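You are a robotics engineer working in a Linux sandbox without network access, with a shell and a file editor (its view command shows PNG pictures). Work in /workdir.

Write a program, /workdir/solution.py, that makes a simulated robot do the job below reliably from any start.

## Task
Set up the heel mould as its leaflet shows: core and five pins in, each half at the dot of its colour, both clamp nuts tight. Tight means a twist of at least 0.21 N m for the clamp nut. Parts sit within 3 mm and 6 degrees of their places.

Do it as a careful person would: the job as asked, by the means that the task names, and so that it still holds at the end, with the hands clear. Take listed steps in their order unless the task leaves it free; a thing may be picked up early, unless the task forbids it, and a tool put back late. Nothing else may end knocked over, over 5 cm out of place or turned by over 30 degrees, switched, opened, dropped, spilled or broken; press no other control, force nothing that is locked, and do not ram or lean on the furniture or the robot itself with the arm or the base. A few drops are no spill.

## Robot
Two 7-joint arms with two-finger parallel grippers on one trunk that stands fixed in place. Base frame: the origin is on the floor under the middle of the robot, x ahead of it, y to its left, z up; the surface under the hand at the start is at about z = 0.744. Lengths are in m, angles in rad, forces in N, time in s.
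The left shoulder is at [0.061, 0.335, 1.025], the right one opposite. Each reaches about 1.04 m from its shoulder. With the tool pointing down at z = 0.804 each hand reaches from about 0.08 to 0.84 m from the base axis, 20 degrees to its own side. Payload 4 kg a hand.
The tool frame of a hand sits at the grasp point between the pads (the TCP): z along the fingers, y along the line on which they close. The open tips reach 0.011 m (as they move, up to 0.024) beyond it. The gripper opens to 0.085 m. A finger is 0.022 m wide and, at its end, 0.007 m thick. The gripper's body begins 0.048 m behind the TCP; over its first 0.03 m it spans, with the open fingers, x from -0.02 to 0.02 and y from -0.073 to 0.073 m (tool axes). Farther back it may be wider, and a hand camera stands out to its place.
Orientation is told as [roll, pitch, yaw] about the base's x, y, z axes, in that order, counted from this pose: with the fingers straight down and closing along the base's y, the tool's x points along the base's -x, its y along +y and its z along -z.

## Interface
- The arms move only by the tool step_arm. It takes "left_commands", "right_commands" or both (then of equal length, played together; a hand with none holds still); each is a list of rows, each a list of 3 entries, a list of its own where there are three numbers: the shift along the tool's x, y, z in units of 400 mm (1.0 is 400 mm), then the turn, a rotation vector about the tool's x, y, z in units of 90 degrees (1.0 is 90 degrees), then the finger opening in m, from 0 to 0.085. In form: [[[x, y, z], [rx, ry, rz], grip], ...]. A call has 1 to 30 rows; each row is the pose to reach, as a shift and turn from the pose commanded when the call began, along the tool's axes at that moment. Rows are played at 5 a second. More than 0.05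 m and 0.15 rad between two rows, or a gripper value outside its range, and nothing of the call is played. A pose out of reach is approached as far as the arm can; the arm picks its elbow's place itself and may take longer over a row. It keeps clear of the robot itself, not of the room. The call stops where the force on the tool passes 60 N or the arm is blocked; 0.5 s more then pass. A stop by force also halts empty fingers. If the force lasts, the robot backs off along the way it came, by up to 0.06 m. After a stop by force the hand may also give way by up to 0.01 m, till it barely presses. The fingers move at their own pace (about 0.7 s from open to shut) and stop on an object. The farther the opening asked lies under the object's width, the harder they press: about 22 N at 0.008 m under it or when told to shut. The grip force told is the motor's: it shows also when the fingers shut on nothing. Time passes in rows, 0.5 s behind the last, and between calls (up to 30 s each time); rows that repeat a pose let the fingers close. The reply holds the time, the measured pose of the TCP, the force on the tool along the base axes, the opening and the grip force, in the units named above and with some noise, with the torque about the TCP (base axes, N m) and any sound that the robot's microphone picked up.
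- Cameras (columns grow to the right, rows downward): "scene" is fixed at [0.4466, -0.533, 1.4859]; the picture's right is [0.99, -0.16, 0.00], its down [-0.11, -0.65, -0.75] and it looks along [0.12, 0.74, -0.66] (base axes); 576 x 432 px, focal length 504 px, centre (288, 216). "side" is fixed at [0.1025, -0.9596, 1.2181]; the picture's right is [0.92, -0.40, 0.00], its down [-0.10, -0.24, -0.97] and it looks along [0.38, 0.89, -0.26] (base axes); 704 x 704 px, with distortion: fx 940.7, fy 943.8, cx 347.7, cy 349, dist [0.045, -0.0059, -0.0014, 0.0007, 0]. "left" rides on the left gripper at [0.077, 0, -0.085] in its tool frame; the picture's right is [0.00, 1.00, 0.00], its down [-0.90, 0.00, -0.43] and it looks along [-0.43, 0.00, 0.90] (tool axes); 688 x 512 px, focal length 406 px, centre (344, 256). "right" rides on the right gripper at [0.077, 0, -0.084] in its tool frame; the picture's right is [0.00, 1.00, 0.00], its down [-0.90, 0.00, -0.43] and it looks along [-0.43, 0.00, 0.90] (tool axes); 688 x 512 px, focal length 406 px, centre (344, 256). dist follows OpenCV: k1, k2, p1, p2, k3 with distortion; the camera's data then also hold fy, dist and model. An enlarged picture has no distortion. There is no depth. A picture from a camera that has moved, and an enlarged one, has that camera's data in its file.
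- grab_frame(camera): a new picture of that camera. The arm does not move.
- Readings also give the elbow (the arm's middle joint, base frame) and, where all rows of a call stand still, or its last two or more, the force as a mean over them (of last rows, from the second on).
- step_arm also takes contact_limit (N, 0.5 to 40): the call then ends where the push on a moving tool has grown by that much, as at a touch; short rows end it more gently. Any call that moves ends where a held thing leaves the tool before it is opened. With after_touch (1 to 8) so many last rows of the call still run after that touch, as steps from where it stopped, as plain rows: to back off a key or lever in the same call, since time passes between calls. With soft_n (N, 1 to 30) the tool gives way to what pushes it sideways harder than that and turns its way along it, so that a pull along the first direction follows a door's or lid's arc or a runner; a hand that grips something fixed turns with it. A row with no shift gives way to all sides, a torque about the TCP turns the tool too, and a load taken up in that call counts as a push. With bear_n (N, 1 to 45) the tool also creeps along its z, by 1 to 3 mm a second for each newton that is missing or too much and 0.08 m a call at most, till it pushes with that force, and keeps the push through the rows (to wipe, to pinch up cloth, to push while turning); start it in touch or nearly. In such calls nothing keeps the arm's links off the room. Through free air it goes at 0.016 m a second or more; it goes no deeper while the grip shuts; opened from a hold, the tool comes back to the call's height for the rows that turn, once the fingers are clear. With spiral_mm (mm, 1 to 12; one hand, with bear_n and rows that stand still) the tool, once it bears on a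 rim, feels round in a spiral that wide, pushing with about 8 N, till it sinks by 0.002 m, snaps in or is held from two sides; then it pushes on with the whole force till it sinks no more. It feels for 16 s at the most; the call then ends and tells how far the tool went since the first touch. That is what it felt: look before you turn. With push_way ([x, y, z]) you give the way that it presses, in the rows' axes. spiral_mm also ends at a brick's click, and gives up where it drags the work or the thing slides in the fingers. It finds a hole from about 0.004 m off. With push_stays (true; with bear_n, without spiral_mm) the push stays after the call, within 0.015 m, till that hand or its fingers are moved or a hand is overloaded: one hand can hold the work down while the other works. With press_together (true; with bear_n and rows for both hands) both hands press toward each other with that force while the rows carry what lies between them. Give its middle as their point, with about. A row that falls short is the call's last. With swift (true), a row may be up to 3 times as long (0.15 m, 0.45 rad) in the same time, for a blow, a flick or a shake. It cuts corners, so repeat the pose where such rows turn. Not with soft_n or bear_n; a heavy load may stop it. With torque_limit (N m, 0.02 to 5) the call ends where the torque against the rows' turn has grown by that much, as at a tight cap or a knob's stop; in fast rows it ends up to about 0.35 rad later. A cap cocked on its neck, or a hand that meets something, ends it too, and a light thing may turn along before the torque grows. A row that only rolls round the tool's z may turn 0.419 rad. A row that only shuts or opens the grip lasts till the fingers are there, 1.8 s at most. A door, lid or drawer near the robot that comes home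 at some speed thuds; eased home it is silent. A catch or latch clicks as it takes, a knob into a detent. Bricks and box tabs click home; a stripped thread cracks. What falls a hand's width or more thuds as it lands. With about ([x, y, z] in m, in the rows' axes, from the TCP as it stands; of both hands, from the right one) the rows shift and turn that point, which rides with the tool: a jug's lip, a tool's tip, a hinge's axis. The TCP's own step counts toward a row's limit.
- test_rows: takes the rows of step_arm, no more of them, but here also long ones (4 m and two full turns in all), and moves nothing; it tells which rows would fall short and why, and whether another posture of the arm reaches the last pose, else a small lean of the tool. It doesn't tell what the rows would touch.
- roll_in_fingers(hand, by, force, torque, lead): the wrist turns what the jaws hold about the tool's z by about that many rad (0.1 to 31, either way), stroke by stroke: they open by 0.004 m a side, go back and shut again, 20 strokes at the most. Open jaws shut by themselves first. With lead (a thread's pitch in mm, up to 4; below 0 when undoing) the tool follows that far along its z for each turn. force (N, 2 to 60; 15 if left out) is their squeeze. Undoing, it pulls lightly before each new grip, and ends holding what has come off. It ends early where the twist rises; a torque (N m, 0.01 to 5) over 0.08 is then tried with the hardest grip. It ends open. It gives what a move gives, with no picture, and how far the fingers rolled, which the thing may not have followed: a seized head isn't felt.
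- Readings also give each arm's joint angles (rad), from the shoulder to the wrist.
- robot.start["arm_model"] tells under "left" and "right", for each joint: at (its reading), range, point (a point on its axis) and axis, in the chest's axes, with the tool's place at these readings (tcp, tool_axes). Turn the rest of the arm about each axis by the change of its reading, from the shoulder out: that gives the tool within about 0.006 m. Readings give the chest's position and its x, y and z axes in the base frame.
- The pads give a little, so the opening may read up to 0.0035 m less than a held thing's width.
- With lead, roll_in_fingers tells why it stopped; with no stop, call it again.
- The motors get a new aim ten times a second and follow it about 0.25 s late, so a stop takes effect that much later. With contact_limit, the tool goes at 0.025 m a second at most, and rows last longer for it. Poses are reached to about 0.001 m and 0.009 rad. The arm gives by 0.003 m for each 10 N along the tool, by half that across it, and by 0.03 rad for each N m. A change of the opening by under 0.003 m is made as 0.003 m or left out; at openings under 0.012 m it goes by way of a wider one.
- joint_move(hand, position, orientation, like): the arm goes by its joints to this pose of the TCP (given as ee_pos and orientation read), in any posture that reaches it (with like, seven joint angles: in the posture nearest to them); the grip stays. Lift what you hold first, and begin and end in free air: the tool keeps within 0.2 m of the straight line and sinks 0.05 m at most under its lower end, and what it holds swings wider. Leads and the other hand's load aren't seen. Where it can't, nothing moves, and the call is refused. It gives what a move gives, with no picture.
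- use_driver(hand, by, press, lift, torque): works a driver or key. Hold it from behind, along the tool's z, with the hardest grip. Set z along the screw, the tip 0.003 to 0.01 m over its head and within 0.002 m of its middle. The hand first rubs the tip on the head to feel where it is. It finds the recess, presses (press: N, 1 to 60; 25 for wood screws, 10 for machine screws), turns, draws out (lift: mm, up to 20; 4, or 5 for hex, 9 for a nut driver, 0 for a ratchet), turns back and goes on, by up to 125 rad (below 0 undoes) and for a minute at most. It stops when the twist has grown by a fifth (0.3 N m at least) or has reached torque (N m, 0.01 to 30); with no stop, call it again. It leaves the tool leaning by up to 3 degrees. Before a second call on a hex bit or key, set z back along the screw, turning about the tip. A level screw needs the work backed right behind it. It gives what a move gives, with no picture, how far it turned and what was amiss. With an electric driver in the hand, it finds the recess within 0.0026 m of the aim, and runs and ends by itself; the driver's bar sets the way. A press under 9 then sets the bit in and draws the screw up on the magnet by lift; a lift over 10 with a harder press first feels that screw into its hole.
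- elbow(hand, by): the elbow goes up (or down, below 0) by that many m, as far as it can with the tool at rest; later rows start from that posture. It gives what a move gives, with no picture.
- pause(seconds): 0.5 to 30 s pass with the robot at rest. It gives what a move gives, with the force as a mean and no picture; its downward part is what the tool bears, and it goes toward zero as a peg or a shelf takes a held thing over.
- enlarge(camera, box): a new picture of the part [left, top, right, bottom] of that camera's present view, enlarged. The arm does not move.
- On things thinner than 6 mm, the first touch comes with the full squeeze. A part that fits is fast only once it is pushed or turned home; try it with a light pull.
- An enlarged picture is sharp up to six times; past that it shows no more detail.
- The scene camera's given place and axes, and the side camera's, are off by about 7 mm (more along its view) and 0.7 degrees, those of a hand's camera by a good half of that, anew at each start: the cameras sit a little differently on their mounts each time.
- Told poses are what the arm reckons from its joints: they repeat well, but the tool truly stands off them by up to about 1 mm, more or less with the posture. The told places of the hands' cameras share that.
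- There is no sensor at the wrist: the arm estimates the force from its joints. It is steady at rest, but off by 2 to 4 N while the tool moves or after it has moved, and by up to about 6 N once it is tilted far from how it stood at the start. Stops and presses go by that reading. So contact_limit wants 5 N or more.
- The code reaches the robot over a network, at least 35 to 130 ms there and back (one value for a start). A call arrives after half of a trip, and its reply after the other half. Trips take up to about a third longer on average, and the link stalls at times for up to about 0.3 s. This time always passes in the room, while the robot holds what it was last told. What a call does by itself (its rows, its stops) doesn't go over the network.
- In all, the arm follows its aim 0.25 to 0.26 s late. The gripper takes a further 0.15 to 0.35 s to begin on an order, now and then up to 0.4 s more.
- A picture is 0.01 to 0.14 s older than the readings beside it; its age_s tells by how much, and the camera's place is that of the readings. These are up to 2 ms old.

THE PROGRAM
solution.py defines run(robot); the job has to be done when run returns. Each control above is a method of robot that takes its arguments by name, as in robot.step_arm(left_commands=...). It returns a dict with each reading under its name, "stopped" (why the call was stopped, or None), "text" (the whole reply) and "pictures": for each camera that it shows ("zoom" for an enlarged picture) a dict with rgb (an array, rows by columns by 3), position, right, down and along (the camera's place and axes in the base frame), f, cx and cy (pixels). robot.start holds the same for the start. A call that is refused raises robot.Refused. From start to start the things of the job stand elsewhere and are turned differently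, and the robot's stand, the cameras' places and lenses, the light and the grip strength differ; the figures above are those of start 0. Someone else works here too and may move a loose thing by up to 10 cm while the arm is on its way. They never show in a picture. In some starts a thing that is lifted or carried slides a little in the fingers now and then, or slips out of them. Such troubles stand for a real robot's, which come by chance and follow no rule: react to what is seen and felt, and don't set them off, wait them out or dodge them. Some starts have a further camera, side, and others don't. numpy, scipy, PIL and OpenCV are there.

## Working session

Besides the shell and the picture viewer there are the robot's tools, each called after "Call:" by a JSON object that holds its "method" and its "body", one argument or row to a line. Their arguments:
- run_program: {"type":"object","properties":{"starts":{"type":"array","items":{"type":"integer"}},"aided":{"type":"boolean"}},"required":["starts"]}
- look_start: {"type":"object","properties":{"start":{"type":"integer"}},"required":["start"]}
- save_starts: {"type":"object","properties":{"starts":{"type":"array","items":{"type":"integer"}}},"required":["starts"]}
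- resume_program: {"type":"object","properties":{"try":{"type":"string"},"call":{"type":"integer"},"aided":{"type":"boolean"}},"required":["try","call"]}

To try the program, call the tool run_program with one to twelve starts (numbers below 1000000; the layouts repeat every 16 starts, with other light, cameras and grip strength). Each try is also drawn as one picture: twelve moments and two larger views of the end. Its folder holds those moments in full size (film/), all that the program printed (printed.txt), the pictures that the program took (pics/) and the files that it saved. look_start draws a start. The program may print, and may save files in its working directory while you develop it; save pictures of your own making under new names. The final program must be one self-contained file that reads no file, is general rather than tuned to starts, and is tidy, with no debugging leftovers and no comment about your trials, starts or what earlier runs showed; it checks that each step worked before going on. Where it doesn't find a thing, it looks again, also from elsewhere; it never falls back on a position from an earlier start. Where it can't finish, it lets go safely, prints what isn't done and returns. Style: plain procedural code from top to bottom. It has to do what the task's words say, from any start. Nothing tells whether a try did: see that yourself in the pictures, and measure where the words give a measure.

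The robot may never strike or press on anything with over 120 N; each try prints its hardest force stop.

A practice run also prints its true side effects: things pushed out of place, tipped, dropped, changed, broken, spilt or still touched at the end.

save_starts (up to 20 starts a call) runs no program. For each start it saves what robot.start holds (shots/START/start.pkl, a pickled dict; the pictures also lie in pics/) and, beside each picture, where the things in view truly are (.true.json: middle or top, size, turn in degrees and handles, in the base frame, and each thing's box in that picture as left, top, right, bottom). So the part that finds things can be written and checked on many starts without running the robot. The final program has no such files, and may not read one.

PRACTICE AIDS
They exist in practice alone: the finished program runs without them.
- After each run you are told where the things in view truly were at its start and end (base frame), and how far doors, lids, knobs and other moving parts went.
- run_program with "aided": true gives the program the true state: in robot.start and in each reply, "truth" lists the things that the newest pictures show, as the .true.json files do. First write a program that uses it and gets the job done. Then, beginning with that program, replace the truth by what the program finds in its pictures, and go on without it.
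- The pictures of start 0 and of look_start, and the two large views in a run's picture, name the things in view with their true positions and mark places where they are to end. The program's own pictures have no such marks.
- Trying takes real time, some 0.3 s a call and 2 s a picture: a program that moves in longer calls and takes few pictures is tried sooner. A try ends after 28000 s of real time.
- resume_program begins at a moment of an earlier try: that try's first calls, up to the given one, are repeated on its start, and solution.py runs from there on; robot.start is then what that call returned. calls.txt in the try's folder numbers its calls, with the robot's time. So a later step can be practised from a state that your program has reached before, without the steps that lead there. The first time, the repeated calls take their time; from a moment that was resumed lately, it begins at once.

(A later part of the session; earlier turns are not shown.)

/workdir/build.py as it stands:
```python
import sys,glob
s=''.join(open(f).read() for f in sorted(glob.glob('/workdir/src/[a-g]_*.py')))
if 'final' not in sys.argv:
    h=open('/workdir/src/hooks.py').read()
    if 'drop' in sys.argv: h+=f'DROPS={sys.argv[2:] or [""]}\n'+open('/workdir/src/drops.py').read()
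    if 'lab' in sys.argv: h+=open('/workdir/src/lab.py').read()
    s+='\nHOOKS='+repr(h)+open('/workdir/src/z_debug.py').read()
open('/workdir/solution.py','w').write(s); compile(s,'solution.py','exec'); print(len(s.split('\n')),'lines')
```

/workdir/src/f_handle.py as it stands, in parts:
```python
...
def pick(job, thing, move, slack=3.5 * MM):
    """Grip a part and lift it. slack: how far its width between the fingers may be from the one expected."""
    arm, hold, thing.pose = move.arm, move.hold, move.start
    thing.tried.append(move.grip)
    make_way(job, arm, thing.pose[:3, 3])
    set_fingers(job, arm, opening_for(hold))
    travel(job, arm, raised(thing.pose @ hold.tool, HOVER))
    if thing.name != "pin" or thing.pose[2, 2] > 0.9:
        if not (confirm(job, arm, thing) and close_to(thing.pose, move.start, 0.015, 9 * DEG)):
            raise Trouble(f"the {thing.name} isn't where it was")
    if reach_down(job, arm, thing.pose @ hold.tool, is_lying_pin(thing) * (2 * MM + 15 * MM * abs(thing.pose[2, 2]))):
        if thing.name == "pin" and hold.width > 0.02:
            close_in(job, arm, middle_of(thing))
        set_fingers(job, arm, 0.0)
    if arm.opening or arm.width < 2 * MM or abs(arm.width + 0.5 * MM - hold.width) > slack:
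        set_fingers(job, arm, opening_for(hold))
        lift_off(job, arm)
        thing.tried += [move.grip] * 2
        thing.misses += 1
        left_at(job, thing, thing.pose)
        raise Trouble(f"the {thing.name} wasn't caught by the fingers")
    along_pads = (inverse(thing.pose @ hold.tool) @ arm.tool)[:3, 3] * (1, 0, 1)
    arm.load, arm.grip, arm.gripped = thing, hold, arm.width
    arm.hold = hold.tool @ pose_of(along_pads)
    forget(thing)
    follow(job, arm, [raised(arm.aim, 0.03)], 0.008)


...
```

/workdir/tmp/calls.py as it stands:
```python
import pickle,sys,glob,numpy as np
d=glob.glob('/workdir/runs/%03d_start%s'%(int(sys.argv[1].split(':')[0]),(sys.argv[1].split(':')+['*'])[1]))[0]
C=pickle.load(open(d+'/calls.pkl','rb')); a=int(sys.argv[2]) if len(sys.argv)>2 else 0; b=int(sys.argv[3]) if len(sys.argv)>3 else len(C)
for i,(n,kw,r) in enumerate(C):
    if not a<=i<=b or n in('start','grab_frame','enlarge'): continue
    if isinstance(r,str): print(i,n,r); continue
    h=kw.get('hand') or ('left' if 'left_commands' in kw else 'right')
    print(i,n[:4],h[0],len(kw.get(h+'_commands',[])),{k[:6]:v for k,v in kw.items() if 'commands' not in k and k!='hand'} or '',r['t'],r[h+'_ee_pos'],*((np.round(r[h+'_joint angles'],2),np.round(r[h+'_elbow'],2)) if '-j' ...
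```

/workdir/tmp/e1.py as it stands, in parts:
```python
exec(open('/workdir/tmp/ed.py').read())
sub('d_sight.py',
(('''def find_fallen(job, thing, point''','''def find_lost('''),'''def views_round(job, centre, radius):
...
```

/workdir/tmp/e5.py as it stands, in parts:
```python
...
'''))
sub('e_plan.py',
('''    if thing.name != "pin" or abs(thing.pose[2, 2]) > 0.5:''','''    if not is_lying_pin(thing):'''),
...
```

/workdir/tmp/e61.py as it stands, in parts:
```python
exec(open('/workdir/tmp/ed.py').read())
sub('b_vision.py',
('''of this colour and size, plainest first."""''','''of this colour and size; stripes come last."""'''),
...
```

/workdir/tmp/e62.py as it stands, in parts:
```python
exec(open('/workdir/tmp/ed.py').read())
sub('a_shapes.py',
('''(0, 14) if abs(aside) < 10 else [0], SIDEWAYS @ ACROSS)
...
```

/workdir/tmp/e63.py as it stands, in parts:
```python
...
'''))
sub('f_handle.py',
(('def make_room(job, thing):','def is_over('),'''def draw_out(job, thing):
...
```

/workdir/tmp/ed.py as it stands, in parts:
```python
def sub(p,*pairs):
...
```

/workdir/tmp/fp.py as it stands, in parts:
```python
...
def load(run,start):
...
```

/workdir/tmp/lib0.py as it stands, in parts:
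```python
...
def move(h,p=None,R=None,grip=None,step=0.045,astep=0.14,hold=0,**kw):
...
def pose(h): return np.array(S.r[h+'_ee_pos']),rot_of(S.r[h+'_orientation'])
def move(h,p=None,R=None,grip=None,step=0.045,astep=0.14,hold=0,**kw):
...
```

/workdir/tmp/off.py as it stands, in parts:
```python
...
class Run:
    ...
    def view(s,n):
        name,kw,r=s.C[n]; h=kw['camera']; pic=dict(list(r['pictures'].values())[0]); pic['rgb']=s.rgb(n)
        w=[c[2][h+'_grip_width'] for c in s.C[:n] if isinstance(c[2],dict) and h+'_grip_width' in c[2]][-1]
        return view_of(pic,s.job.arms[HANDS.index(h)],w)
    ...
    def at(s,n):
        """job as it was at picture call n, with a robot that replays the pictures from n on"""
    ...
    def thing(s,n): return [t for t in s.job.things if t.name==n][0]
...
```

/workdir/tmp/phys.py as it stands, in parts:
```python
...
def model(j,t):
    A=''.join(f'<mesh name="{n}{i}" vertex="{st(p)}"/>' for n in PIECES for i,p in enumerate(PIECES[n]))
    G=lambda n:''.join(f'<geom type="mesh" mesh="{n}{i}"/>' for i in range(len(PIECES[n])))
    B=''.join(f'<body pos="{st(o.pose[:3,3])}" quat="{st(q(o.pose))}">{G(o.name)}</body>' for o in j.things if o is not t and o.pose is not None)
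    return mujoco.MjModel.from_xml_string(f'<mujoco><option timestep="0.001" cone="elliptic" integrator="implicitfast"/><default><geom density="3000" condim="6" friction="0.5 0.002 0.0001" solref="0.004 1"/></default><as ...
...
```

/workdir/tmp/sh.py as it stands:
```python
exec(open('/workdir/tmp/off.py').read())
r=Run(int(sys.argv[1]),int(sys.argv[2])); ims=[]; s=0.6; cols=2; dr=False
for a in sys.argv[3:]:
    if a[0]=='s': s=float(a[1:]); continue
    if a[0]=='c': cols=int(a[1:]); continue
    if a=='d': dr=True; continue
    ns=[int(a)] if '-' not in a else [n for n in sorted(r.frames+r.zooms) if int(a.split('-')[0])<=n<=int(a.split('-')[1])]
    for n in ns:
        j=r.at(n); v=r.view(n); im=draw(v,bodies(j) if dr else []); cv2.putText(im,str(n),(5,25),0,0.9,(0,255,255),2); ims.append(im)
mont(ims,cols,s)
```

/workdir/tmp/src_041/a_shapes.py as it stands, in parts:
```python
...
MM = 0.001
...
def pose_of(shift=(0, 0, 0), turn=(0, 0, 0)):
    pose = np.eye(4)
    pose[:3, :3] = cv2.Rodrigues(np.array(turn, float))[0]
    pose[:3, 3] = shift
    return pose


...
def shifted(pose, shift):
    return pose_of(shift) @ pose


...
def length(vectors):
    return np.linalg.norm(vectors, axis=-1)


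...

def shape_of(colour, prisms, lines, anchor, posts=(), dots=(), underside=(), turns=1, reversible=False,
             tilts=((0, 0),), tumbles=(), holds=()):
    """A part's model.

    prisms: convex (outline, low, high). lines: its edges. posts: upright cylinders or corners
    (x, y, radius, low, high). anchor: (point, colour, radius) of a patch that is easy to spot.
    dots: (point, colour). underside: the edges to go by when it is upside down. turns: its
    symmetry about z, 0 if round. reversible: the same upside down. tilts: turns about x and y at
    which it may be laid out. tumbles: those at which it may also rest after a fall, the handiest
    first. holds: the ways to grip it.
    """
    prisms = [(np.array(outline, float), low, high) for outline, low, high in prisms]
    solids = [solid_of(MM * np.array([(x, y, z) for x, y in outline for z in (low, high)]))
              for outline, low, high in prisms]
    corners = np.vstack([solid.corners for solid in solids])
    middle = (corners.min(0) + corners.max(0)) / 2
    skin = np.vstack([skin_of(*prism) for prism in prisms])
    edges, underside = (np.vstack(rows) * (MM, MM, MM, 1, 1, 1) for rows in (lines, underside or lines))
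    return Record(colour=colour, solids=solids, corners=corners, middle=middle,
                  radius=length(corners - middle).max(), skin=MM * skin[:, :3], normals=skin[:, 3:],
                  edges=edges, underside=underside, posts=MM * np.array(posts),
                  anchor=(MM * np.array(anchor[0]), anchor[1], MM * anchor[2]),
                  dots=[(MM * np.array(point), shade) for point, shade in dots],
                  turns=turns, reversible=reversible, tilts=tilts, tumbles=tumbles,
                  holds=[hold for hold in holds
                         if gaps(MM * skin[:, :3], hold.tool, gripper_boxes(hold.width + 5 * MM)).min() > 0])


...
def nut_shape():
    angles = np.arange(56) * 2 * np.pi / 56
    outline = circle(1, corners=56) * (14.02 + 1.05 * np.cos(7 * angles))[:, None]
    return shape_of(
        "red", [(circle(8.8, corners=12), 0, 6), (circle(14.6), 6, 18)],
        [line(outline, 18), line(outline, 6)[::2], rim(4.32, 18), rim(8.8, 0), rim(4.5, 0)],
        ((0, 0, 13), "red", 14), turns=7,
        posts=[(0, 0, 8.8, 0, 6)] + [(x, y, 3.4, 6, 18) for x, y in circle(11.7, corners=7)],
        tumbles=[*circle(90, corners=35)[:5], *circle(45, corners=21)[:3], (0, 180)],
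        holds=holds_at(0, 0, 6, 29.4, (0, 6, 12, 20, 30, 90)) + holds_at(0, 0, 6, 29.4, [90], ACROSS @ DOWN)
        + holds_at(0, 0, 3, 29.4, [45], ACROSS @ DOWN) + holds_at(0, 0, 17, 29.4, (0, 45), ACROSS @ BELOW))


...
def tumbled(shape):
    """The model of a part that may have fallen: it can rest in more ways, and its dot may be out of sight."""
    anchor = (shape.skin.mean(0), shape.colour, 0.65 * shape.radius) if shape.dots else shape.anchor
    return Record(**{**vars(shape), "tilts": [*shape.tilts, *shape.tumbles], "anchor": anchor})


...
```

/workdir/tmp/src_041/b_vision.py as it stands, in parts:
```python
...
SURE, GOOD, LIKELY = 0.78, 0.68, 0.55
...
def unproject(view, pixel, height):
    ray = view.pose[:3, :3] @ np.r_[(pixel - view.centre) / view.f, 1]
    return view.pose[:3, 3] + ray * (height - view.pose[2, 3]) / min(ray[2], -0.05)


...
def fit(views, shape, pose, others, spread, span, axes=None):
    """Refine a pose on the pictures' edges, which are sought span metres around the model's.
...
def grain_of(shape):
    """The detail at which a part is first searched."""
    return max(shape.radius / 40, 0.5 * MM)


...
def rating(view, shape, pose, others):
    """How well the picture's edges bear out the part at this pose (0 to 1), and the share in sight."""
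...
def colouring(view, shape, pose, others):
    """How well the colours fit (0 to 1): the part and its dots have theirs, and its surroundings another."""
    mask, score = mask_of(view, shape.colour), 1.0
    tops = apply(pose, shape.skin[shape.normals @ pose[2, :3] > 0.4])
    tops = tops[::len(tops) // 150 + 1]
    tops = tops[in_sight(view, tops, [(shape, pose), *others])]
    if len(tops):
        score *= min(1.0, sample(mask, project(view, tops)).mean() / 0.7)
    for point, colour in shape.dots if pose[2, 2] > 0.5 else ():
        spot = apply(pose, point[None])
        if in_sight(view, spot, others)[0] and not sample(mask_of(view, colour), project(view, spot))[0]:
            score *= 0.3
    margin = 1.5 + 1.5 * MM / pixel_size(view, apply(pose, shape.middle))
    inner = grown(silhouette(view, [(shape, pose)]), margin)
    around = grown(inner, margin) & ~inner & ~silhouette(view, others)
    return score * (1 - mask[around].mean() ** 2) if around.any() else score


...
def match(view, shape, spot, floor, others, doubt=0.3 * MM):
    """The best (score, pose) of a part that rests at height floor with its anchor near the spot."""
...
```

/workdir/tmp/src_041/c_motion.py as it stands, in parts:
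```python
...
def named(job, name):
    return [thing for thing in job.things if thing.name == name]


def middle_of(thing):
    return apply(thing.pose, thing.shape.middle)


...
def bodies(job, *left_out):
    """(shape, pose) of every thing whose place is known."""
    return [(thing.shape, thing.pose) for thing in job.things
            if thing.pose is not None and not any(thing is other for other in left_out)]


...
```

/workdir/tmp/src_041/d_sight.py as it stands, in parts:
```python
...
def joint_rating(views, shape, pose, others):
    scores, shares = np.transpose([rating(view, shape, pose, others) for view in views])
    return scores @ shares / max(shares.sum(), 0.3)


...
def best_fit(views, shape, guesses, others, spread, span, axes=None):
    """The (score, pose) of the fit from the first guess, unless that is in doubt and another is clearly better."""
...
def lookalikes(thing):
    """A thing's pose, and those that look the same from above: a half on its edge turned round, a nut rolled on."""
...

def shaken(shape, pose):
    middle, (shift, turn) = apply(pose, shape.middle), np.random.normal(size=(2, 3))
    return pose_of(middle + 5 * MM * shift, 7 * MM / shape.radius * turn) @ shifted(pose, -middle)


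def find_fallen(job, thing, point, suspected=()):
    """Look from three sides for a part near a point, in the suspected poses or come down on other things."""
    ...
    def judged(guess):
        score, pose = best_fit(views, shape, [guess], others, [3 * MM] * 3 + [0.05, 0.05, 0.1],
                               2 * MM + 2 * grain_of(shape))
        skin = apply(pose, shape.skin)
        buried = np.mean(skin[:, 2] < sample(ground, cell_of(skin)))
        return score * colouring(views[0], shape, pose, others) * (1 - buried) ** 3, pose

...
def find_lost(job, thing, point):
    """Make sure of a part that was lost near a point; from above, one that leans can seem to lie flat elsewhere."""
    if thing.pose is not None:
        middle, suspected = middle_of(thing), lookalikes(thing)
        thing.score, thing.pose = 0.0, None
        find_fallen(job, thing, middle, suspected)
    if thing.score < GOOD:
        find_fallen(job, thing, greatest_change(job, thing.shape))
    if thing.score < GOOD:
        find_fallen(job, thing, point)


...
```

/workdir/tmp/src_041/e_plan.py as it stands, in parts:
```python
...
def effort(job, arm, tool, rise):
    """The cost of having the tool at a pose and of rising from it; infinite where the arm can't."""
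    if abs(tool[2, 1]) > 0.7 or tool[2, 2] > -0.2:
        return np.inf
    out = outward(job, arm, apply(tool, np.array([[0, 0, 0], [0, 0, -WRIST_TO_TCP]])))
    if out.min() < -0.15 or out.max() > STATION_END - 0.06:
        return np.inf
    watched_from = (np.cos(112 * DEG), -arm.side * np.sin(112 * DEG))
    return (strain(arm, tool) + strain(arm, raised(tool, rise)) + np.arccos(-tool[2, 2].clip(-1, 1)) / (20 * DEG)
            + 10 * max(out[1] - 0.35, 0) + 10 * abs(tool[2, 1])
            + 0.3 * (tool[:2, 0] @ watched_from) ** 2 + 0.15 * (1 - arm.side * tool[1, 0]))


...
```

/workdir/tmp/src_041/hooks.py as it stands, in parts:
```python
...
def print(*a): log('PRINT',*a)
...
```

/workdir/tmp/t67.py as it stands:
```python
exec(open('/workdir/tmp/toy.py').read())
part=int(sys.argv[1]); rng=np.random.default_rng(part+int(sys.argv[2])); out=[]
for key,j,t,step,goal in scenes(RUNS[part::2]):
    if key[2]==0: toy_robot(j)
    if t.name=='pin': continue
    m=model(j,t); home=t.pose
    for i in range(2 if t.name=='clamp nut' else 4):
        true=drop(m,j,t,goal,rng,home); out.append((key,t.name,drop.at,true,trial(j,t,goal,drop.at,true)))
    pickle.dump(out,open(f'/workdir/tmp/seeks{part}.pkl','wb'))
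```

```bash
cd /workdir && python3 build.py; for s in 62 63 64 65; do echo == $s; grep -E "DROP|PRINT|SOUGHT|FALLEN|RELAY|LIFT|DRAG|CRASH|REFUSED|hardest" runs/042_start$s/log.txt | sed -E 's/\.0\b//g; s/(RELAY [0-9.]{5})[0-9]* .*/\1/; s/SOUGHT ([a-z ]+ [0-9.]+) \(.*\) err/SOUGHT \1 err/; s/(DROP [a-z ]+).*/\1/' | grep -v "FALLEN.* 0\.[89]" | cut -c1-110; done
```

```text
2213 lines
== 62
[151 208s]  DROP core 
[173 242s]  SOUGHT core 0.86 err [-1.  -0.7  0.2] tilt 90 yaw 143
[173 242s] PLAN core right RELAY 0.026
[210 313s]  SOUGHT core 0.86 err [-0.  -0.4 -0. ] tilt 90 yaw -150
[210 313s] PLAN core right RELAY 0.034
[226 344s] PRINT the core slipped out of the fingers
[245 372s]  FALLEN core 0 [351. -15. 753.] False
[308 478s]  SOUGHT core 0.81 err [-60.7 -30.6   0.1] tilt 90 yaw -150
[489 734s]  DROP chase frame 
[509 762s]  SOUGHT chase frame 0.97 err [-0.3 -1.  -0.2] tilt 0 yaw -91
[539 812s]  DROP red half 
[577 878s]  SOUGHT red half 0.89 err [-0.5  0.2  0.3] tilt 180 yaw -83
[577 878s] PLAN red half left RELAY 0.015
[616 952s]  SOUGHT red half 0.92 err [-0.5 -0.9  0.4] tilt 180 yaw -91
[616 952s] PLAN red half right RELAY 0.012
[663 1052s]  SOUGHT red half 0.89 err [-0.6  0.2  0. ] tilt 90 yaw -90
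[663 1052s] PLAN red half right RELAY 0.012
[719 1166s]  SOUGHT red half 0.89 err [-0.8 -0.5  0.3] tilt 0 yaw -120
[750 1214s] PRINT the blue half wasn't caught by the fingers
[770 1252s]  SOUGHT blue half 0.89 err [-0.9 -0.1  0.6] tilt 0 yaw -142
[780 1269s] PRINT the blue half slipped out of the fingers
[808 1320s]  SOUGHT blue half 0.94 err [-1.  -0.4  0.3] tilt 90 yaw -81
[808 1320s]  LIFT blue half ('left', np.float64(34.4), '(816.1 271.2 771 | -0 -20 -60)')
[821 1342s] PRINT the blue half slipped out of the fingers
[837 1370s]  FALLEN blue half 0.76 [808. 275. 759.] [808. 274. 759.]
[837 1370s]  SOUGHT blue half 0.76 err [-0.8 -0.7  0.1] tilt 90 yaw -58
[837 1370s] PLAN blue half left RELAY 0.012
[869 1462s]  SOUGHT blue half 0.9 err [-0.4 -0.2  0.6] tilt 90 yaw 60
[869 1462s] PLAN blue half right RELAY 0.012
[915 1566s]  SOUGHT blue half 0.92 err [-0.4  0.1  0.2] tilt 0 yaw -90
[953 1635s]  DROP top plate 
[972 1659s]  SOUGHT top plate 0.9 err [-0.6 -0.4  0.6] tilt 0 yaw 161
[994 1692s] PLAN sprue bush right RELAY 0.026
[1010 1721s]  DROP sprue bush 
[1030 1748s]  SOUGHT sprue bush 0.86 err [ 0.2 -0.3 -0. ] tilt 60 yaw -119
[1030 1748s]  LIFT sprue bush ('right', np.float64(26.2), '(700.9 -38.7 767.8 | 0 -0 180)')
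[1068 1823s]  SOUGHT sprue bush 0.84 err [-1.2 -0.5  0.1] tilt 61 yaw -119
[1105 1880s]  DROP clamp nut 
[1127 1911s]  SOUGHT clamp nut 0.97 err [-0.3 -0.5  0.1] tilt 90 yaw 140
[1127 1911s] PLAN clamp nut right RELAY 0.029
[1161 1989s]  FALLEN clamp nut 0.79 [341. -28. 754.] [341. -28. 754.]
[1161 1989s]  SOUGHT clamp nut 0.79 err [ 0.1 -0.6  0.4] tilt 90 yaw -60
[1161 1989s] PLAN clamp nut right RELAY 0.029
[1210 2094s]  SOUGHT clamp nut 0.95 err [-0.2 -0.8  0.7] tilt 0 yaw 101
[1248 2149s]  DROP clamp nut 
[1268 2177s]  FALLEN clamp nut 0.79 [ 434. -154.  754.] [ 434. -154.  754.]
[1268 2177s]  SOUGHT clamp nut 0.79 err [-0.  -0.8 -0.3] tilt 90 yaw -49
[1268 2177s] PLAN clamp nut right RELAY 0.029
[1303 2256s]  SOUGHT clamp nut 0.83 err [ 0.6 -1.   0.2] tilt 90 yaw 120
[1303 2256s] PLAN clamp nut right RELAY 0.029
[1308 2280s] PRINT the clamp nut isn't where it was
[1308 2280s] PLAN clamp nut right RELAY 0.029
[1348 2372s]  FALLEN clamp nut 0.75 [409.  90. 754.] [409.  91. 755.]
[1348 2372s]  SOUGHT clamp nut 0.75 err [-1.3 -0.2  1.4] tilt 90 yaw -90
[1348 2372s] PLAN clamp nut right RELAY 0.029
[1394 2482s]  SOUGHT clamp nut 0.96 err [-0.2 -0.6  0.9] tilt 0 yaw -105
[1424 2522s] PRINT The heel mould is set up.
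== 63
[145 197s]  DROP core 
[177 251s]  SOUGHT core 0.83 err [ 17.1 -73.7  -1.6] tilt 0 yaw -112
[177 251s] PLAN core left RELAY 0.034
[216 332s]  FALLEN core 0.78 [360.  21. 746.] [359.  20. 745.]
[216 332s]  SOUGHT core 0.78 err [ 0.4  0.3 -2.1] tilt 180 yaw -90
[383 574s]  DROP chase frame 
[404 601s]  SOUGHT chase frame 0.94 err [-1.1 -0.2 -1. ] tilt 0 yaw 174
[437 658s]  DROP red half 
[461 695s]  SOUGHT red half 0.8 err [-1.  -0.2  0.3] tilt 180 yaw -123
[461 695s]  LIFT red half ('left', np.float64(16.2), '(573.4 213.7 772.2 | 0 0 -120)')
[500 764s]  FALLEN red half 0.7 [340. 127. 747.] [341. 127. 746.]
[500 764s]  SOUGHT red half 0.7 err [-0.7  0.1 -1.1] tilt 180 yaw -120
[500 764s] PLAN red half right RELAY 0.015
[554 900s]  FALLEN red half 0.78 [314. 121. 747.] [314. 121. 749.]
[554 900s]  SOUGHT red half 0.78 err [-1.3  0.1  1.7] tilt 180 yaw 29
[554 900s] PLAN red half right RELAY 0.012
[608 1036s]  FALLEN red half 0.69 [311. 121. 753.] [312. 121. 753.]
[608 1036s]  SOUGHT red half 0.69 err [ 0.4  1.  -0.9] tilt 90 yaw -90
[608 1036s] PLAN red half right RELAY 0.012
[656 1155s]  FALLEN red half 0.78 [335. -40. 746.] [334. -40. 746.]
[656 1155s]  SOUGHT red half 0.78 err [-0.6  0.3 -1. ] tilt 0 yaw -150
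[703 1245s]  DROP blue half 
[727 1282s]  FALLEN blue half 0.68 [705. 240. 747.] [705. 240. 748.]
[727 1282s]  SOUGHT blue half 0.68 err [-1.   0.4  0.8] tilt 0 yaw 146
[760 1356s]  DROP top plate 
[785 1387s]  FALLEN top plate 0.76 [504. 244. 741.] [504. 245. 741.]
[785 1387s]  SOUGHT top plate 0.76 err [-0.7  0.7  0.2] tilt 0 yaw -21
[820 1458s]  DROP sprue bush 
[851 1508s]  FALLEN sprue bush 0.73 [ 433. -132.  746.] [ 433. -132.  745.]
[851 1508s]  SOUGHT sprue bush 0.73 err [-0.2 -0.6 -1.9] tilt 180 yaw 16
[851 1508s] PLAN sprue bush right RELAY 0.026
[898 1608s]  FALLEN sprue bush 0.7 [404.  73. 746.] [404.  73. 747.]
[898 1608s]  SOUGHT sprue bush 0.7 err [-0.9  0.8 -0.4] tilt 90 yaw -120
[898 1608s] PLAN sprue bush left RELAY 0.026
[932 1683s]  FALLEN sprue bush 0.67 [411.  84. 744.] [412.  84. 744.]
[1004 1805s]  FALLEN sprue bush 0.73 [415.  85. 758.] [411.  85. 745.]
[1004 1805s]  SOUGHT sprue bush 0.73 err [-0.7  0.6  1. ] tilt 61 yaw -39
[1045 1890s]  DROP clamp nut 
[1081 1953s]  FALLEN clamp nut 0 [424.  70. 742.] False
[1153 2078s]  FALLEN clamp nut 0 [440.  70. 758.] False
[1173 2135s]  FALLEN clamp nut 0 [615. -16. 837.] False
[1173 2135s] PRINT the clamp nut is nowhere to be seen
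[1173 2135s] PRINT GAVE UP clamp nut [([-36, -216, -12], 180), ([171, -43, -12], 0), ([44, -180, -12], 0)]
[1174 2161s] PRINT Not done: clamp nut, clamp nut, tightening the nuts.
== 64
[142 201s]  DROP core 
[163 232s]  FALLEN core 0.78 [478. 255. 745.] [479. 255. 745.]
[163 232s]  SOUGHT core 0.78 err [-14.3  78.1  -0.8] tilt 0 yaw 151
[341 484s] PRINT the chase frame slipped out of the fingers
[364 511s]  SOUGHT chase frame 0.97 err [ 5.3  2.  -0.9] tilt 0 yaw -4
[401 573s]  DROP red half 
[421 611s]  SOUGHT red half 0.85 err [-13.9 -75.6   6.9] tilt 0 yaw -39
[421 611s] PLAN red half left RELAY 0.026
[459 683s]  SOUGHT red half 0.89 err [-175.8 -376.6    6.8] tilt 0 yaw -39
[459 683s] PLAN red half right RELAY 0.012
[498 750s]  SOUGHT red half 0.89 err [-1.612e+02 -4.560e+02 -1.000e-01] tilt 0 yaw -39
[541 819s]  DROP blue half 
[563 857s]  SOUGHT blue half 0.82 err [ 79.2 -15.1  -0.1] tilt 0 yaw -158
[595 907s]  DROP top plate 
[611 929s]  SOUGHT top plate 0.91 err [-20.7 -91.5   0.6] tilt 0 yaw 57
[640 977s]  DROP sprue bush 
[661 1006s]  FALLEN sprue bush 0.78 [773. 191. 745.] [774. 191. 745.]
[661 1006s]  SOUGHT sprue bush 0.78 err [48.7 -7.   1.6] tilt 61 yaw 99
[661 1006s]  LIFT sprue bush ('left', np.float64(25.6), '(760.8 194.4 761.7 | 0 20 165)')
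[672 1031s] PRINT the sprue bush slipped out of the fingers
[696 1063s]  SOUGHT sprue bush 0.81 err [-28.7  95.4   0.1] tilt 61 yaw 99
[738 1120s]  DROP clamp nut 
[765 1165s]  FALLEN clamp nut 0.66 [426.  20. 741.] [426.  19. 741.]
[834 1274s]  FALLEN clamp nut 0.69 [440.  25. 757.] [426.  19. 741.]
[834 1274s]  SOUGHT clamp nut 0.69 err [-48.2   0.4   0.2] tilt 0 yaw 29
[834 1274s] PLAN clamp nut right RELAY 0.029
[871 1364s]  SOUGHT clamp nut 0.9 err [ 22.1 -67.5   5.1] tilt 0 yaw 29
[871 1364s] PLAN clamp nut right RELAY 0.029
[914 1454s]  FALLEN clamp nut 0.79 [364. 130. 741.] [364. 131. 741.]
[914 1454s]  SOUGHT clamp nut 0.79 err [-98.3  32.7   0.3] tilt 0 yaw 144
[964 1536s]  DROP clamp nut 
[986 1568s]  SOUGHT clamp nut 0.96 err [28.8 10.3  0.4] tilt 0 yaw 144
[1013 1603s] PRINT The heel mould is set up.
== 65
[147 199s]  DROP core 
[176 232s]  SOUGHT core 0.87 err [-0.  -0.6 -0.5] tilt 90 yaw 67
[176 232s] PLAN core left RELAY 0.026
[222 304s]  SOUGHT core 0.87 err [ 0.3 -0.8 -0.6] tilt 90 yaw -30
[222 304s] PLAN core left RELAY 0.034
[262 376s]  FALLEN core 0.72 [ 364. -125.  757.] [ 365. -125.  757.]
[262 376s]  SOUGHT core 0.72 err [-0.2 -0.1 -0.1] tilt 0 yaw -60
[378 538s] PRINT the pin doesn't seem to sit at its place
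[385 550s]  SOUGHT pin 0.58 err [0.1 0.7 1.3] tilt 5 yaw -96
[448 647s] PRINT the chase frame wasn't caught by the fingers
[467 671s]  SOUGHT chase frame 0.92 err [-0.1  0.5  0.3] tilt 0 yaw -6
[479 688s]  DROP chase frame 
[503 717s]  SOUGHT chase frame 0.98 err [ 0.3 -0.1 -0.5] tilt 0 yaw -22
[535 770s]  DROP red half 
[562 811s]  SOUGHT red half 0.88 err [-0.2  0.  -0.4] tilt 90 yaw -153
[562 811s] PLAN red half left RELAY 0.026
[603 893s]  SOUGHT red half 0.86 err [ 0.3 -0.4 -0.1] tilt 90 yaw -180
[603 893s] PLAN red half left RELAY 0.026
[615 917s] PRINT the red half isn't where it was
[615 917s] PLAN red half left RELAY 0.026
[627 935s] PRINT the left hand didn't get where it was sent
[627 935s] PLAN red half left RELAY 0.026
[636 945s] PRINT the left hand didn't get where it was sent
[636 945s] PLAN red half left RELAY 0.026
[642 953s] PRINT the left hand didn't get where it was sent
[642 953s] PLAN red half left RELAY 0.026
[651 963s] PRINT the left hand didn't get where it was sent
[651 963s] PLAN red half left RELAY 0.026
[657 971s] PRINT the left hand didn't get where it was sent
[657 971s] PLAN red half left RELAY 0.026
[666 981s] PRINT the left hand didn't get where it was sent
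[666 981s] PLAN red half left RELAY 0.026
[672 988s] PRINT the left hand didn't get where it was sent
[672 988s] PLAN red half left RELAY 0.026
[681 998s] PRINT the left hand didn't get where it was sent
[681 998s] PLAN red half left RELAY 0.026
[687 1006s] PRINT the left hand didn't get where it was sent
[687 1006s] PLAN red half left RELAY 0.026
[696 1016s] PRINT the left hand didn't get where it was sent
[696 1016s] PLAN red half left RELAY 0.026
[702 1024s] PRINT the left hand didn't get where it was sent
[702 1024s] PLAN red half left RELAY 0.026
[711 1034s] PRINT the left hand didn't get where it was sent
[711 1034s] PLAN red half left RELAY 0.026
[717 1042s] PRINT the left hand didn't get where it was sent
[717 1042s] PRINT GAVE UP red half [([106, -337, -2], 90)]
[723 1054s] PRINT Not done: red half, blue half, top plate, sprue bush, clamp nut, clamp nut, tightening the n
```

```bash
cd /workdir && grep -E "^\[(60[3-9]|61[0-9]|62[0-7]) " runs/042_start65/log.txt | cut -c1-260 | head -14; python3 tmp/calls.py 042:65 604 627 | cut -c1-100; head -3 runs/042_start63/log.txt; python3 tmp/sh.py 042 63 1045-1081 s0.45 c4
```

```text
[603 893s]  FALLEN red half 0.86 [ 250. -175.  764.] [ 250. -175.  764.]
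[603 893s]  SOUGHT red half 0.86 (250.4 -162.8 743.8 | -88.9 0.2 -179.9) err [ 0.3 -0.4 -0.1] tilt 90 yaw -180.0
[603 893s] PLAN red half left RELAY 0.026000000000000002 (263.1 -174.9 788.5 | -1.5 44.8 -1.0) (281.3 -107.3 799.4 | -0.0 -45.0 150.0)
[615 917s]  again red half 1.0 (0.0 0.4 25.1 | -177.9 0.2 179.5) err [ 0.4 -0.3 -0. ] tilt 90 yaw -180.0
[615 917s] PRINT the red half isn't where it was
[615 917s] PLAN red half left RELAY 0.026000000000000002 (237.6 -175.8 788.6 | -1.5 44.8 179.2) (281.3 -107.3 799.4 | -0.0 -45.0 150.0)
[617 924s]   < step_arm left hand out of reach, approached as far as the arm can: row 4 (row 4: joint 6 at its end (1 is at the shoulder); short by 0.002 m and 0.087 rad) | None
[618 925s]   < step_arm left hand out of reach, approached as far as the arm can: row 2 (row 2: joint 6 at its end (1 is at the shoulder); short by 0.002 m and 0.07 rad) | None
[619 928s]   < step_arm left hand out of reach, approached as far as the arm can: row 13 (row 13: the arm would meet the other arm; short by 0.001 m and 0.052 rad) | None
[620 929s]   < step_arm left hand out of reach, approached as far as the arm can: row 1 (row 1: the arm would meet the other arm; short by 0.001 m and 0.122 rad) | None
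[621 930s]   < step_arm left hand out of reach, approached as far as the arm can: row 1 (row 1: the arm would meet the other arm; short by 0.001 m and 0.14 rad) | None
[622 931s]   < step_arm left hand out of reach, approached as far as the arm can: row 2 (row 2: the arm would meet the other arm; short by 0.001 m and 0.087 rad) | None
[623 932s]   < step_arm left hand out of reach, approached as far as the arm can: row 1 (row 1: the arm would meet the other arm; short by 0.001 m and 0.122 rad) | None
[624 932s]   < step_arm left hand out of reach, approached as far as the arm can: row 1 (row 1: the arm would meet the other arm; short by 0.001 m and 0.122 rad) | None
604 step r 6  897.9 [0.3925, -0.3563, 0.9935] [0.009, -0.207, 1.308] F [-0.9, -0.3, 1.0] M [0.01, -0
605 step r 5  899.4 [0.4907, -0.4369, 1.0011] [-0.002, -0.344, 1.192] F [0.8, -1.7, 1.3] M [0.29, 0.
606 step l 2  901.0 [0.4901, 0.1576, 1.0009] [0.007, -0.335, -1.188] F [0.2, 0.8, -1.5] M [-0.32, 0.
607 step l 9  903.5 [0.4665, 0.1226, 0.9867] [0.11, -0.225, -1.838] F [-0.5, 1.3, -0.5] M [-0.33, -0
608 step l 10  906.1 [0.4363, 0.0794, 0.9678] [0.106, -0.127, -2.599] F [0.1, 1.1, 0.1] M [-0.31, 0.
609 step l 9  908.5 [0.4008, 0.0266, 0.9466] [0.131, -0.155, 2.836] F [0.2, -0.7, -0.2] M [0.01, 0.0
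610 step l 6  910.2 [0.3638, -0.0264, 0.9245] [0.313, -0.145, 2.054] F [0.9, 0.0, -0.3] M [-0.13, -0
611 step l 7  912.2 [0.3227, -0.088, 0.8997] [0.492, 0.168, 1.252] F [-0.3, 0.6, 0.0] M [-0.18, -0.0
612 step l 8  914.4 [0.2743, -0.1579, 0.8707] [0.202, 0.708, 0.316] F [-1.2, -0.1, -1.4] M [-0.01, -
613 elbo l 0 {'by': 0.03279248017348069} 916.2 [0.2741, -0.1577, 0.8705] [0.201, 0.707, 0.314] F [-1
614 step l 3  917.3 [0.2636, -0.1754, 0.8434] [-0.033, 0.786, -0.026] F [-1.0, -1.1, -1.8] M [0.03, 
616 step l 8  922.4 [0.2525, -0.1587, 0.873] [0.627, 0.36, 0.621] F [-0.4, -0.7, -0.3] M [0.07, -0.1
617 step l 8  924.2 [0.2466, -0.1514, 0.8733] [0.715, 0.026, 0.78] F [-0.1, -0.5, 1.3] M [0.01, -0.1
618 step l 12  925.2 [0.2461, -0.1504, 0.8736] [0.676, -0.147, 0.883] F [-0.6, 0.5, 0.3] M [-0.06, -
619 step l 18  928.5 [0.2453, -0.1702, 0.8742] [-0.648, -0.383, 2.349] F [0.0, 1.2, 2.0] M [-0.31, 0
620 step l 12  929.2 [0.2452, -0.1702, 0.8743] [-0.646, -0.384, 2.347] F [0.0, 1.2, 2.0] M [-0.31, 0
621 step l 12  930.0 [0.2452, -0.1702, 0.8742] [-0.646, -0.384, 2.347] F [-0.1, 1.2, 2.0] M [-0.3, 0
622 step l 8  931.0 [0.2452, -0.1702, 0.8742] [-0.646, -0.384, 2.347] F [-0.1, 1.2, 2.0] M [-0.33, 0
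623 step l 13  931.8 [0.2452, -0.1702, 0.8742] [-0.646, -0.384, 2.347] F [0.0, 1.2, 2.0] M [-0.32, 0
624 step l 13  932.5 [0.2452, -0.1702, 0.8742] [-0.646, -0.384, 2.347] F [0.0, 1.2, 2.1] M [-0.32, 0
625 step l 8  933.5 [0.2452, -0.1702, 0.8742] [-0.646, -0.384, 2.347] F [0.0, 1.1, 2.0] M [-0.31, 0.
626 step l 13  934.3 [0.2452, -0.1702, 0.8742] [-0.646, -0.384, 2.347] F [0.0, 1.2, 2.1] M [-0.33, 0
627 step l 13  935.1 [0.2452, -0.1702, 0.8742] [-0.646, -0.384, 2.347] F [0.0, 1.2, 2.0] M [-0.31, 0
[36 52s] cal left (640.4 48.6 756.3 | -0.0 0.0 -86.3) (-0.2 1.7 4.4 | -0.3 0.3 -0.5)
[64 97s] cal right (641.4 48.1 754.6 | -0.0 0.0 -86.5) (-4.0 -1.0 -1.4 | 0.0 0.6 -0.2)
[71 110s]  visit 0
```

View /workdir/tmp/a.png

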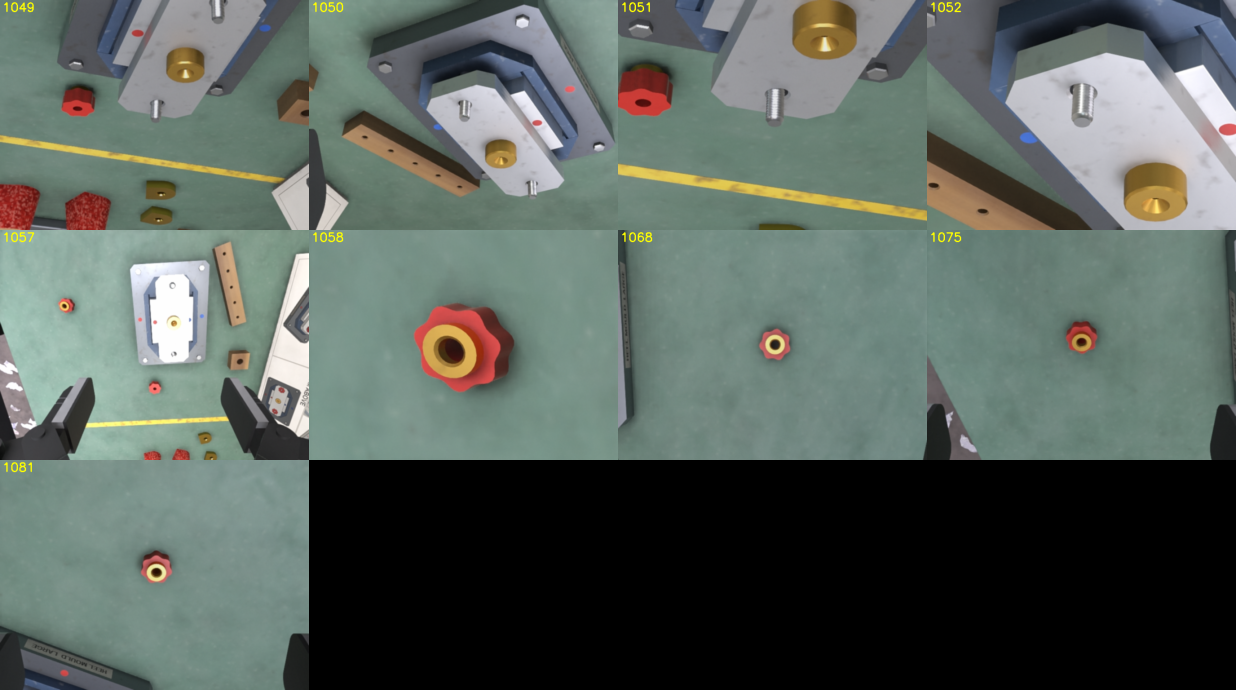

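```bash
cd /workdir && cat > tmp/x.py <<'EOF'
exec(open('/workdir/tmp/off.py').read())
def case(start,end,name):
    r=Run(42,start); ns=[n for n in sorted(r.frames+r.zooms) if n<=end]
    S=pickle.load(open(r.d+'/states.pkl','rb')); ns=[n for n in ns if n in S][-4:]
    j=r.at(ns[0]); t=[t for t in named(j,name) if not t.seated][0]; others=bodies(j,t); v=r.view(ns[0]); views=[r.view(n) for n in ns[1:]]
    spot=unproject(views[0],views[0].size/2,j.floor+.02)
    s,p=match(v,tumbled(t.shape),spot,j.floor,others); print(name,'single',round(s,2),np.round(rating(v,t.shape,p,others),2),round(colouring(v,t.shape,p,others),2))
    s,q=best_fit(views,t.shape,[p],others,[3*MM]*3+[.05,.05,.1],3*MM); print('  joint',round(s,2),[round(rating(w,t.shape,q,others)[0],2) for w in views],round(colouring(views[0],t.shape,q,others),2))
    for w in views:
        s,u=best_fit([w],t.shape,[q],others,[.5*MM,.5*MM,1e-5,1e-4,1e-4,1e-4],2*MM); print('    own',round(s,2),(u-q)[:3,3]*1e3)
case(63,1081,'clamp nut'); case(63,932,'sprue bush'); case(63,727,'blue half'); case(64,765,'clamp nut')
EOF
OMP_NUM_THREADS=1 python3 tmp/x.py
```

```text
clamp nut single 0.8 [0.93 1.  ] 0.86
  joint 0.58 [np.float32(0.42), np.float32(0.44), np.float32(0.89)] 0.7
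    own 0.87 [-0.751 -0.662  0.   ]
    own 0.82 [ 0.581 -0.355 -0.   ]
    own 0.86 [-0.056  0.074 -0.   ]
sprue bush single 0.95 [0.95 1.  ] 1.0
  joint 0.64 [np.float32(0.67), np.float32(0.41), np.float32(0.85)] 1.0
    own 0.82 [-0.403 -0.42  -0.   ]
    own 0.92 [ 1.421  0.257 -0.   ]
    own 0.87 [ 0.139 -0.038 -0.   ]
blue half single 0.88 [0.88 1.  ] 1.0
  joint 0.65 [np.float32(0.77), np.float32(0.32), np.float32(0.85)] 1.0
    own 0.86 [-0.306 -0.231  0.   ]
    own 0.61 [ 0.685  0.669 -0.   ]
    own 0.85 [-0.002  0.006  0.   ]
clamp nut single 0.84 [0.94 1.  ] 0.9
  joint 0.86 [np.float32(0.88), np.float32(0.92), np.float32(0.77)] 0.79
    own 0.84 [-0.085 -0.126  0.   ]
    own 0.93 [ 0.017  0.084 -0.   ]
    own 0.77 [-0.014  0.013  0.   ]
```

```bash
cd /workdir && cat > tmp/e.py <<'EOF'
exec(open('/workdir/tmp/ed.py').read())
sub('a_shapes.py',(("def shape_of(","    prisms = [(np.array(outline"),'''def shape_of(colour, prisms, lines, anchor, posts=(), dots=(), underside=(), hub=0, turns=1, reversible=False,
             tilts=((0, 0),), tumbles=(), holds=()):
    """A part's model.

    prisms: convex (outline, low, high).
    lines: its edges.
    anchor: (point, colour, radius) of a patch that is easy to spot.
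    posts: upright cylinders or corners, as (x, y, radius, low, high).
    dots: (point, colour).
    underside: the edges to go by when it is upside down.
    hub: the height up to which it has another colour.
    turns: its symmetry about z, 0 if it is round.
    reversible: whether it is the same upside down.
    tilts: turns about x and y at which it may be laid out.
    tumbles: those at which it may also rest after a fall, the handiest first.
    holds: the ways to grip it.
    """
'''),
("underside=underside, posts","underside=underside, hub=MM * hub, posts"),
('"red", 14), turns=7,','"red", 14), hub=6, turns=7,'))
sub('b_vision.py',("shape.skin[shape.normals @ pose[2, :3] > 0.4])","shape.skin[(shape.normals @ pose[2, :3] > 0.4) & (shape.skin[:, 2] >= shape.hub)])"))
sub('d_sight.py',("def shaken(shape",'''def aligned(view, shape, pose, others):
    """The view shifted onto a part, by about as little as the camera's place may be off."""
    seen = fit([view], shape, pose, others, [0.2 * MM] * 2 + [0] * 4, 1.5 * MM)
    return Record(**{**vars(view), "pose": shifted(view.pose, (pose - seen)[:3, 3])})


def shaken(shape'''),
(("        score, pose = best_fit(views, shape, [guess], others, [3","        skin = apply"),'''        pose = fit(views, shape, guess, others, [3 * MM] * 3 + [0.05, 0.05, 0.1], 2 * MM + 2 * grain_of(shape))
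        score = joint_rating(views, shape, pose, others)
        if score > 0.5:
            score = joint_rating([aligned(view, shape, pose, others) for view in views], shape, pose, others)
'''),
('''        middle, suspected = middle_of(thing), lookalikes(thing)
        thing.score, thing.pose = 0.0, None
        find_fallen(job, thing, middle, suspected)
''','''        thing.score = LIKELY
        find_fallen(job, thing, middle_of(thing), lookalikes(thing))
'''))
sub('e_plan.py',('''    watched_from = (np''','''    from_other_arm = min(length((other.shoulder - tool[:3, 3])[:2]) for other in job.arms if other is not arm)
    watched_from = (np'''),
("+ 10 * max(out[1] - 0.35, 0) + 10","+ 10 * max(out[1] - 0.35, 0) + 60 * max(0.38 - from_other_arm, 0) + 10"))
sub('f_handle.py',("    thing.tried.append(move.grip)\n","    thing.tried.append(move.grip)\n    thing.misses += 1\n"),
("        thing.misses += 1\n        left_at","        left_at"),
("    arm.hold = hold.tool @ pose_of(along_pads)\n","    arm.hold, thing.misses = hold.tool @ pose_of(along_pads), 0\n"))
EOF
python3 tmp/e.py && python3 build.py && cat >> tmp/x.py <<'EOF'
EOF
sed -i 's/^    for w in views:$/    print("   aligned",joint_rating([aligned(w,t.shape,q,others) for w in views],t.shape,q,others))\n    for w in []:/' tmp/x.py && OMP_NUM_THREADS=1 python3 tmp/x.py && cat tmp/toy.py | head -80
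```

```text
2227 lines
clamp nut single 0.93 [0.93 1.  ] 1.0
  joint 0.58 [np.float32(0.42), np.float32(0.44), np.float32(0.89)] 1.0
   aligned 0.8615777492523193
sprue bush single 0.95 [0.95 1.  ] 1.0
  joint 0.64 [np.float32(0.67), np.float32(0.41), np.float32(0.85)] 1.0
   aligned 0.7154719332853953
blue half single 0.88 [0.88 1.  ] 1.0
  joint 0.65 [np.float32(0.77), np.float32(0.32), np.float32(0.85)] 1.0
   aligned 0.7531612714131674
clamp nut single 0.94 [0.94 1.  ] 1.0
  joint 0.86 [np.float32(0.88), np.float32(0.92), np.float32(0.77)] 1.0
   aligned 0.8502747416496277
exec(open('/workdir/tmp/phys.py').read())
cv2.setNumThreads(1)
RGB={'base plate':(140,134,150),'pin rack':(175,122,84),'bush stand':(170,120,84),'chase frame':(80,102,150),'clamp nut':(205,60,58),'core':(225,180,75),'sprue bush':(225,180,75),'pin':(150,147,152)}
SOL={n:[solid_of(p) for p in PIECES[n]] for n in PIECES}
def prism(o,a,b): return solid_of(MM*np.array([(*p,z) for p in o for z in (a,b)],float))
SOL['clamp nut']=[prism(circle(8.8),0,6),prism(circle(13),6,18)]+[prism(circle(4,x,y,14),6,18) for x,y in circle(11.05,corners=7)]
SOL['top plate']=SHAPES['top plate'].solids; SOL['pin rack']=SHAPES['pin rack'].solids
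DARK=(45,42,45)
DOTS={'base plate':[((0,-64,0),4,(240,90,90)),((0,64,0),4,(80,130,240))]+[((x,y,0),3.4,DARK) for x,y in PIN_HOLES],'red half':[((0,-32.6,26),4,(190,60,60))],'blue half':[((0,32.6,26),4,(70,100,190))],
 'clamp nut':[((0,0,18),4.3,(70,25,25)),((0,0,0),4.5,(70,25,25))],'sprue bush':[((0,0,25.6),5.6,(160,120,40))],'top plate':[((x,0,z),r,(110,108,112)) for x,r in((0,7.4),(65,5.75),(-65,5.75)) for z in(0,14)],'pin rack':[((x,0,16),3.25,(70,45,25)) for x,_ in RACK_HOLES]}
LIGHT=unit(np.array([.25,.2,1])); NOISE=np.random.default_rng(0).normal(0,2.5,(600,800,3)).astype(np.float32)
def render(cam,f,c,size,scene):
    W,H=size; im=np.empty((H,W,3),np.float32); im[:]=(112,132,116); zb=np.full((H,W),9,np.float32); v=Record(pose=cam,f=f,centre=c-.5)
    for name,solids,pose in scene:
        loc=inverse(pose)@cam
        for s in solids:
            px=project(v,apply(pose,s.corners)); (x0,y0),(x1,y1)=np.clip([px.min(0),px.max(0)+2],0,size).astype(int)
            if x1<=x0 or y1<=y0: continue
            m=np.zeros((y1-y0,x1-x0),np.uint8); cv2.fillConvexPoly(m,cv2.convexHull(np.rint(np.clip(px,-9000,9000)-(x0,y0)).astype(np.int32)),1); ys,xs=np.nonzero(cv2.dilate(m,None)); ys+=y0; xs+=x0
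            rays=(np.c_[(xs-v.centre[0])/f,(ys-v.centre[1])/f,np.ones(len(xs))]@loc[:3,:3].T).astype(np.float32)
            rate=s.planes[:,:3].astype(np.float32)@rays.T+np.float32(1e-12); cr=-(s.planes[:,:3]@loc[:3,3]+s.planes[:,3]).astype(np.float32)[:,None]/rate
            e=np.where(rate<0,cr,0); z=e.max(0,initial=0); ok=(z<np.where(rate>0,cr,9).min(0,initial=9)+1e-6)&(z<zb[ys,xs]-1e-6)&(z>0)
            if not ok.any(): continue
            n=s.planes[e[:,ok].argmax(0),:3]@pose[:3,:3].T; col=np.tile(np.float32(RGB.get(name,(185,182,190)) if name else (70,66,70)),(ok.sum(),1))
            for p,r,k in DOTS.get(name,()): d=loc[:3,3]+rays[ok]*z[ok,None]-MM*np.array(p); col[(length(d)<r*MM)&(abs(d[:,2])<1e-4)]=k
            im[ys[ok],xs[ok]]=col*(.42+.08*n[:,:1]+.55*np.maximum(n@LIGHT,0)[:,None]**1.5); zb[ys[ok],xs[ok]]=z[ok]
    a,b=np.random.randint(0,80,2)
    return np.clip(cv2.GaussianBlur(im,(0,0),.7)+NOISE[a:a+H,b:b+W],0,255).astype(np.uint8)
def approach(job,arm,target): arm.tool=arm.aim=target
def set_fingers(job,arm,o): arm.opening=arm.width=o
def toy_robot(j):
    def pic(camera,box=None):
        a=j.arms[HANDS.index(camera)]; told=a.tool@a.mount; f,c=a.f,a.size/2
        if box: k=a.size[0]/(box[2]-box[0]); f,c=f*k,(c-box[:2])*k
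        sc=[(t.name,SOL[t.name],t.true) for t in j.things if t.true is not None]+[('',fingers_shape(a.width).solids,a.tool)]
        p=dict(rgb=render(told@a.correction,f,c,a.size,sc),position=told[:3,3],right=told[:3,0],down=told[:3,1],along=told[:3,2],f=f,cx=c[0],cy=c[1])
        j.shots.append(p['rgb']); return {'pictures':{'zoom':p,camera:p}}
    j.robot=Record(grab_frame=pic,enlarge=pic); j.shots=[]; j.stations=[]
    for t in j.things: t.true=t.pose
    for arm in j.arms[::-1]:
        arm.bench_chroma=chroma_of(np.float32((112,132,116)))
        for ahead,out,way in ((0.1,0.08,-1),(-0.04,0.06,-1),(-0.02,0.25,-1),(-0.02,0.3,1)):
            point=j.base.pose[:3,3]+(ahead,arm.side*out,-PLATE_HEIGHT); j.stations.append(Record(arm=arm,point=point,pose=overhead(arm,point,way),views=[])); visit(j,j.stations[-1])
def miss(t,true):
    if t.pose is None: return 99
    return cKDTree(apply(true,t.shape.skin)).query(apply(t.pose,t.shape.skin))[0].max()*1e3
def trial(j,t,goal,last,true):
    keep=[(o,dict(vars(o))) for o in j.things]; order=list(j.things)
    for o in j.things: o.true=o.pose
    t.true=true; t.pose=last; forget(t); t.tried=[]; j.shots.clear(); t0=time.process_time()
    try: seek(j,t,goal)
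    except Trouble: pass
    r=(miss(t,true),t.score,time.process_time()-t0,t.pose)
    for o,d in keep: vars(o).update(d)
    j.things[:]=order
    return r
```

```bash
cd /workdir && export OMP_NUM_THREADS=1 OPENBLAS_NUM_THREADS=1 && python3 build.py drop core frame half plate bush nut && (nohup nice python3 tmp/t67.py 0 40 > tmp/o0.txt 2>&1 & nohup nice python3 tmp/t67.py 1 40 > tmp/o1.txt 2>&1 &) ; sleep 20; cat tmp/o0.txt tmp/o1.txt
```

```text
2227 lines
```

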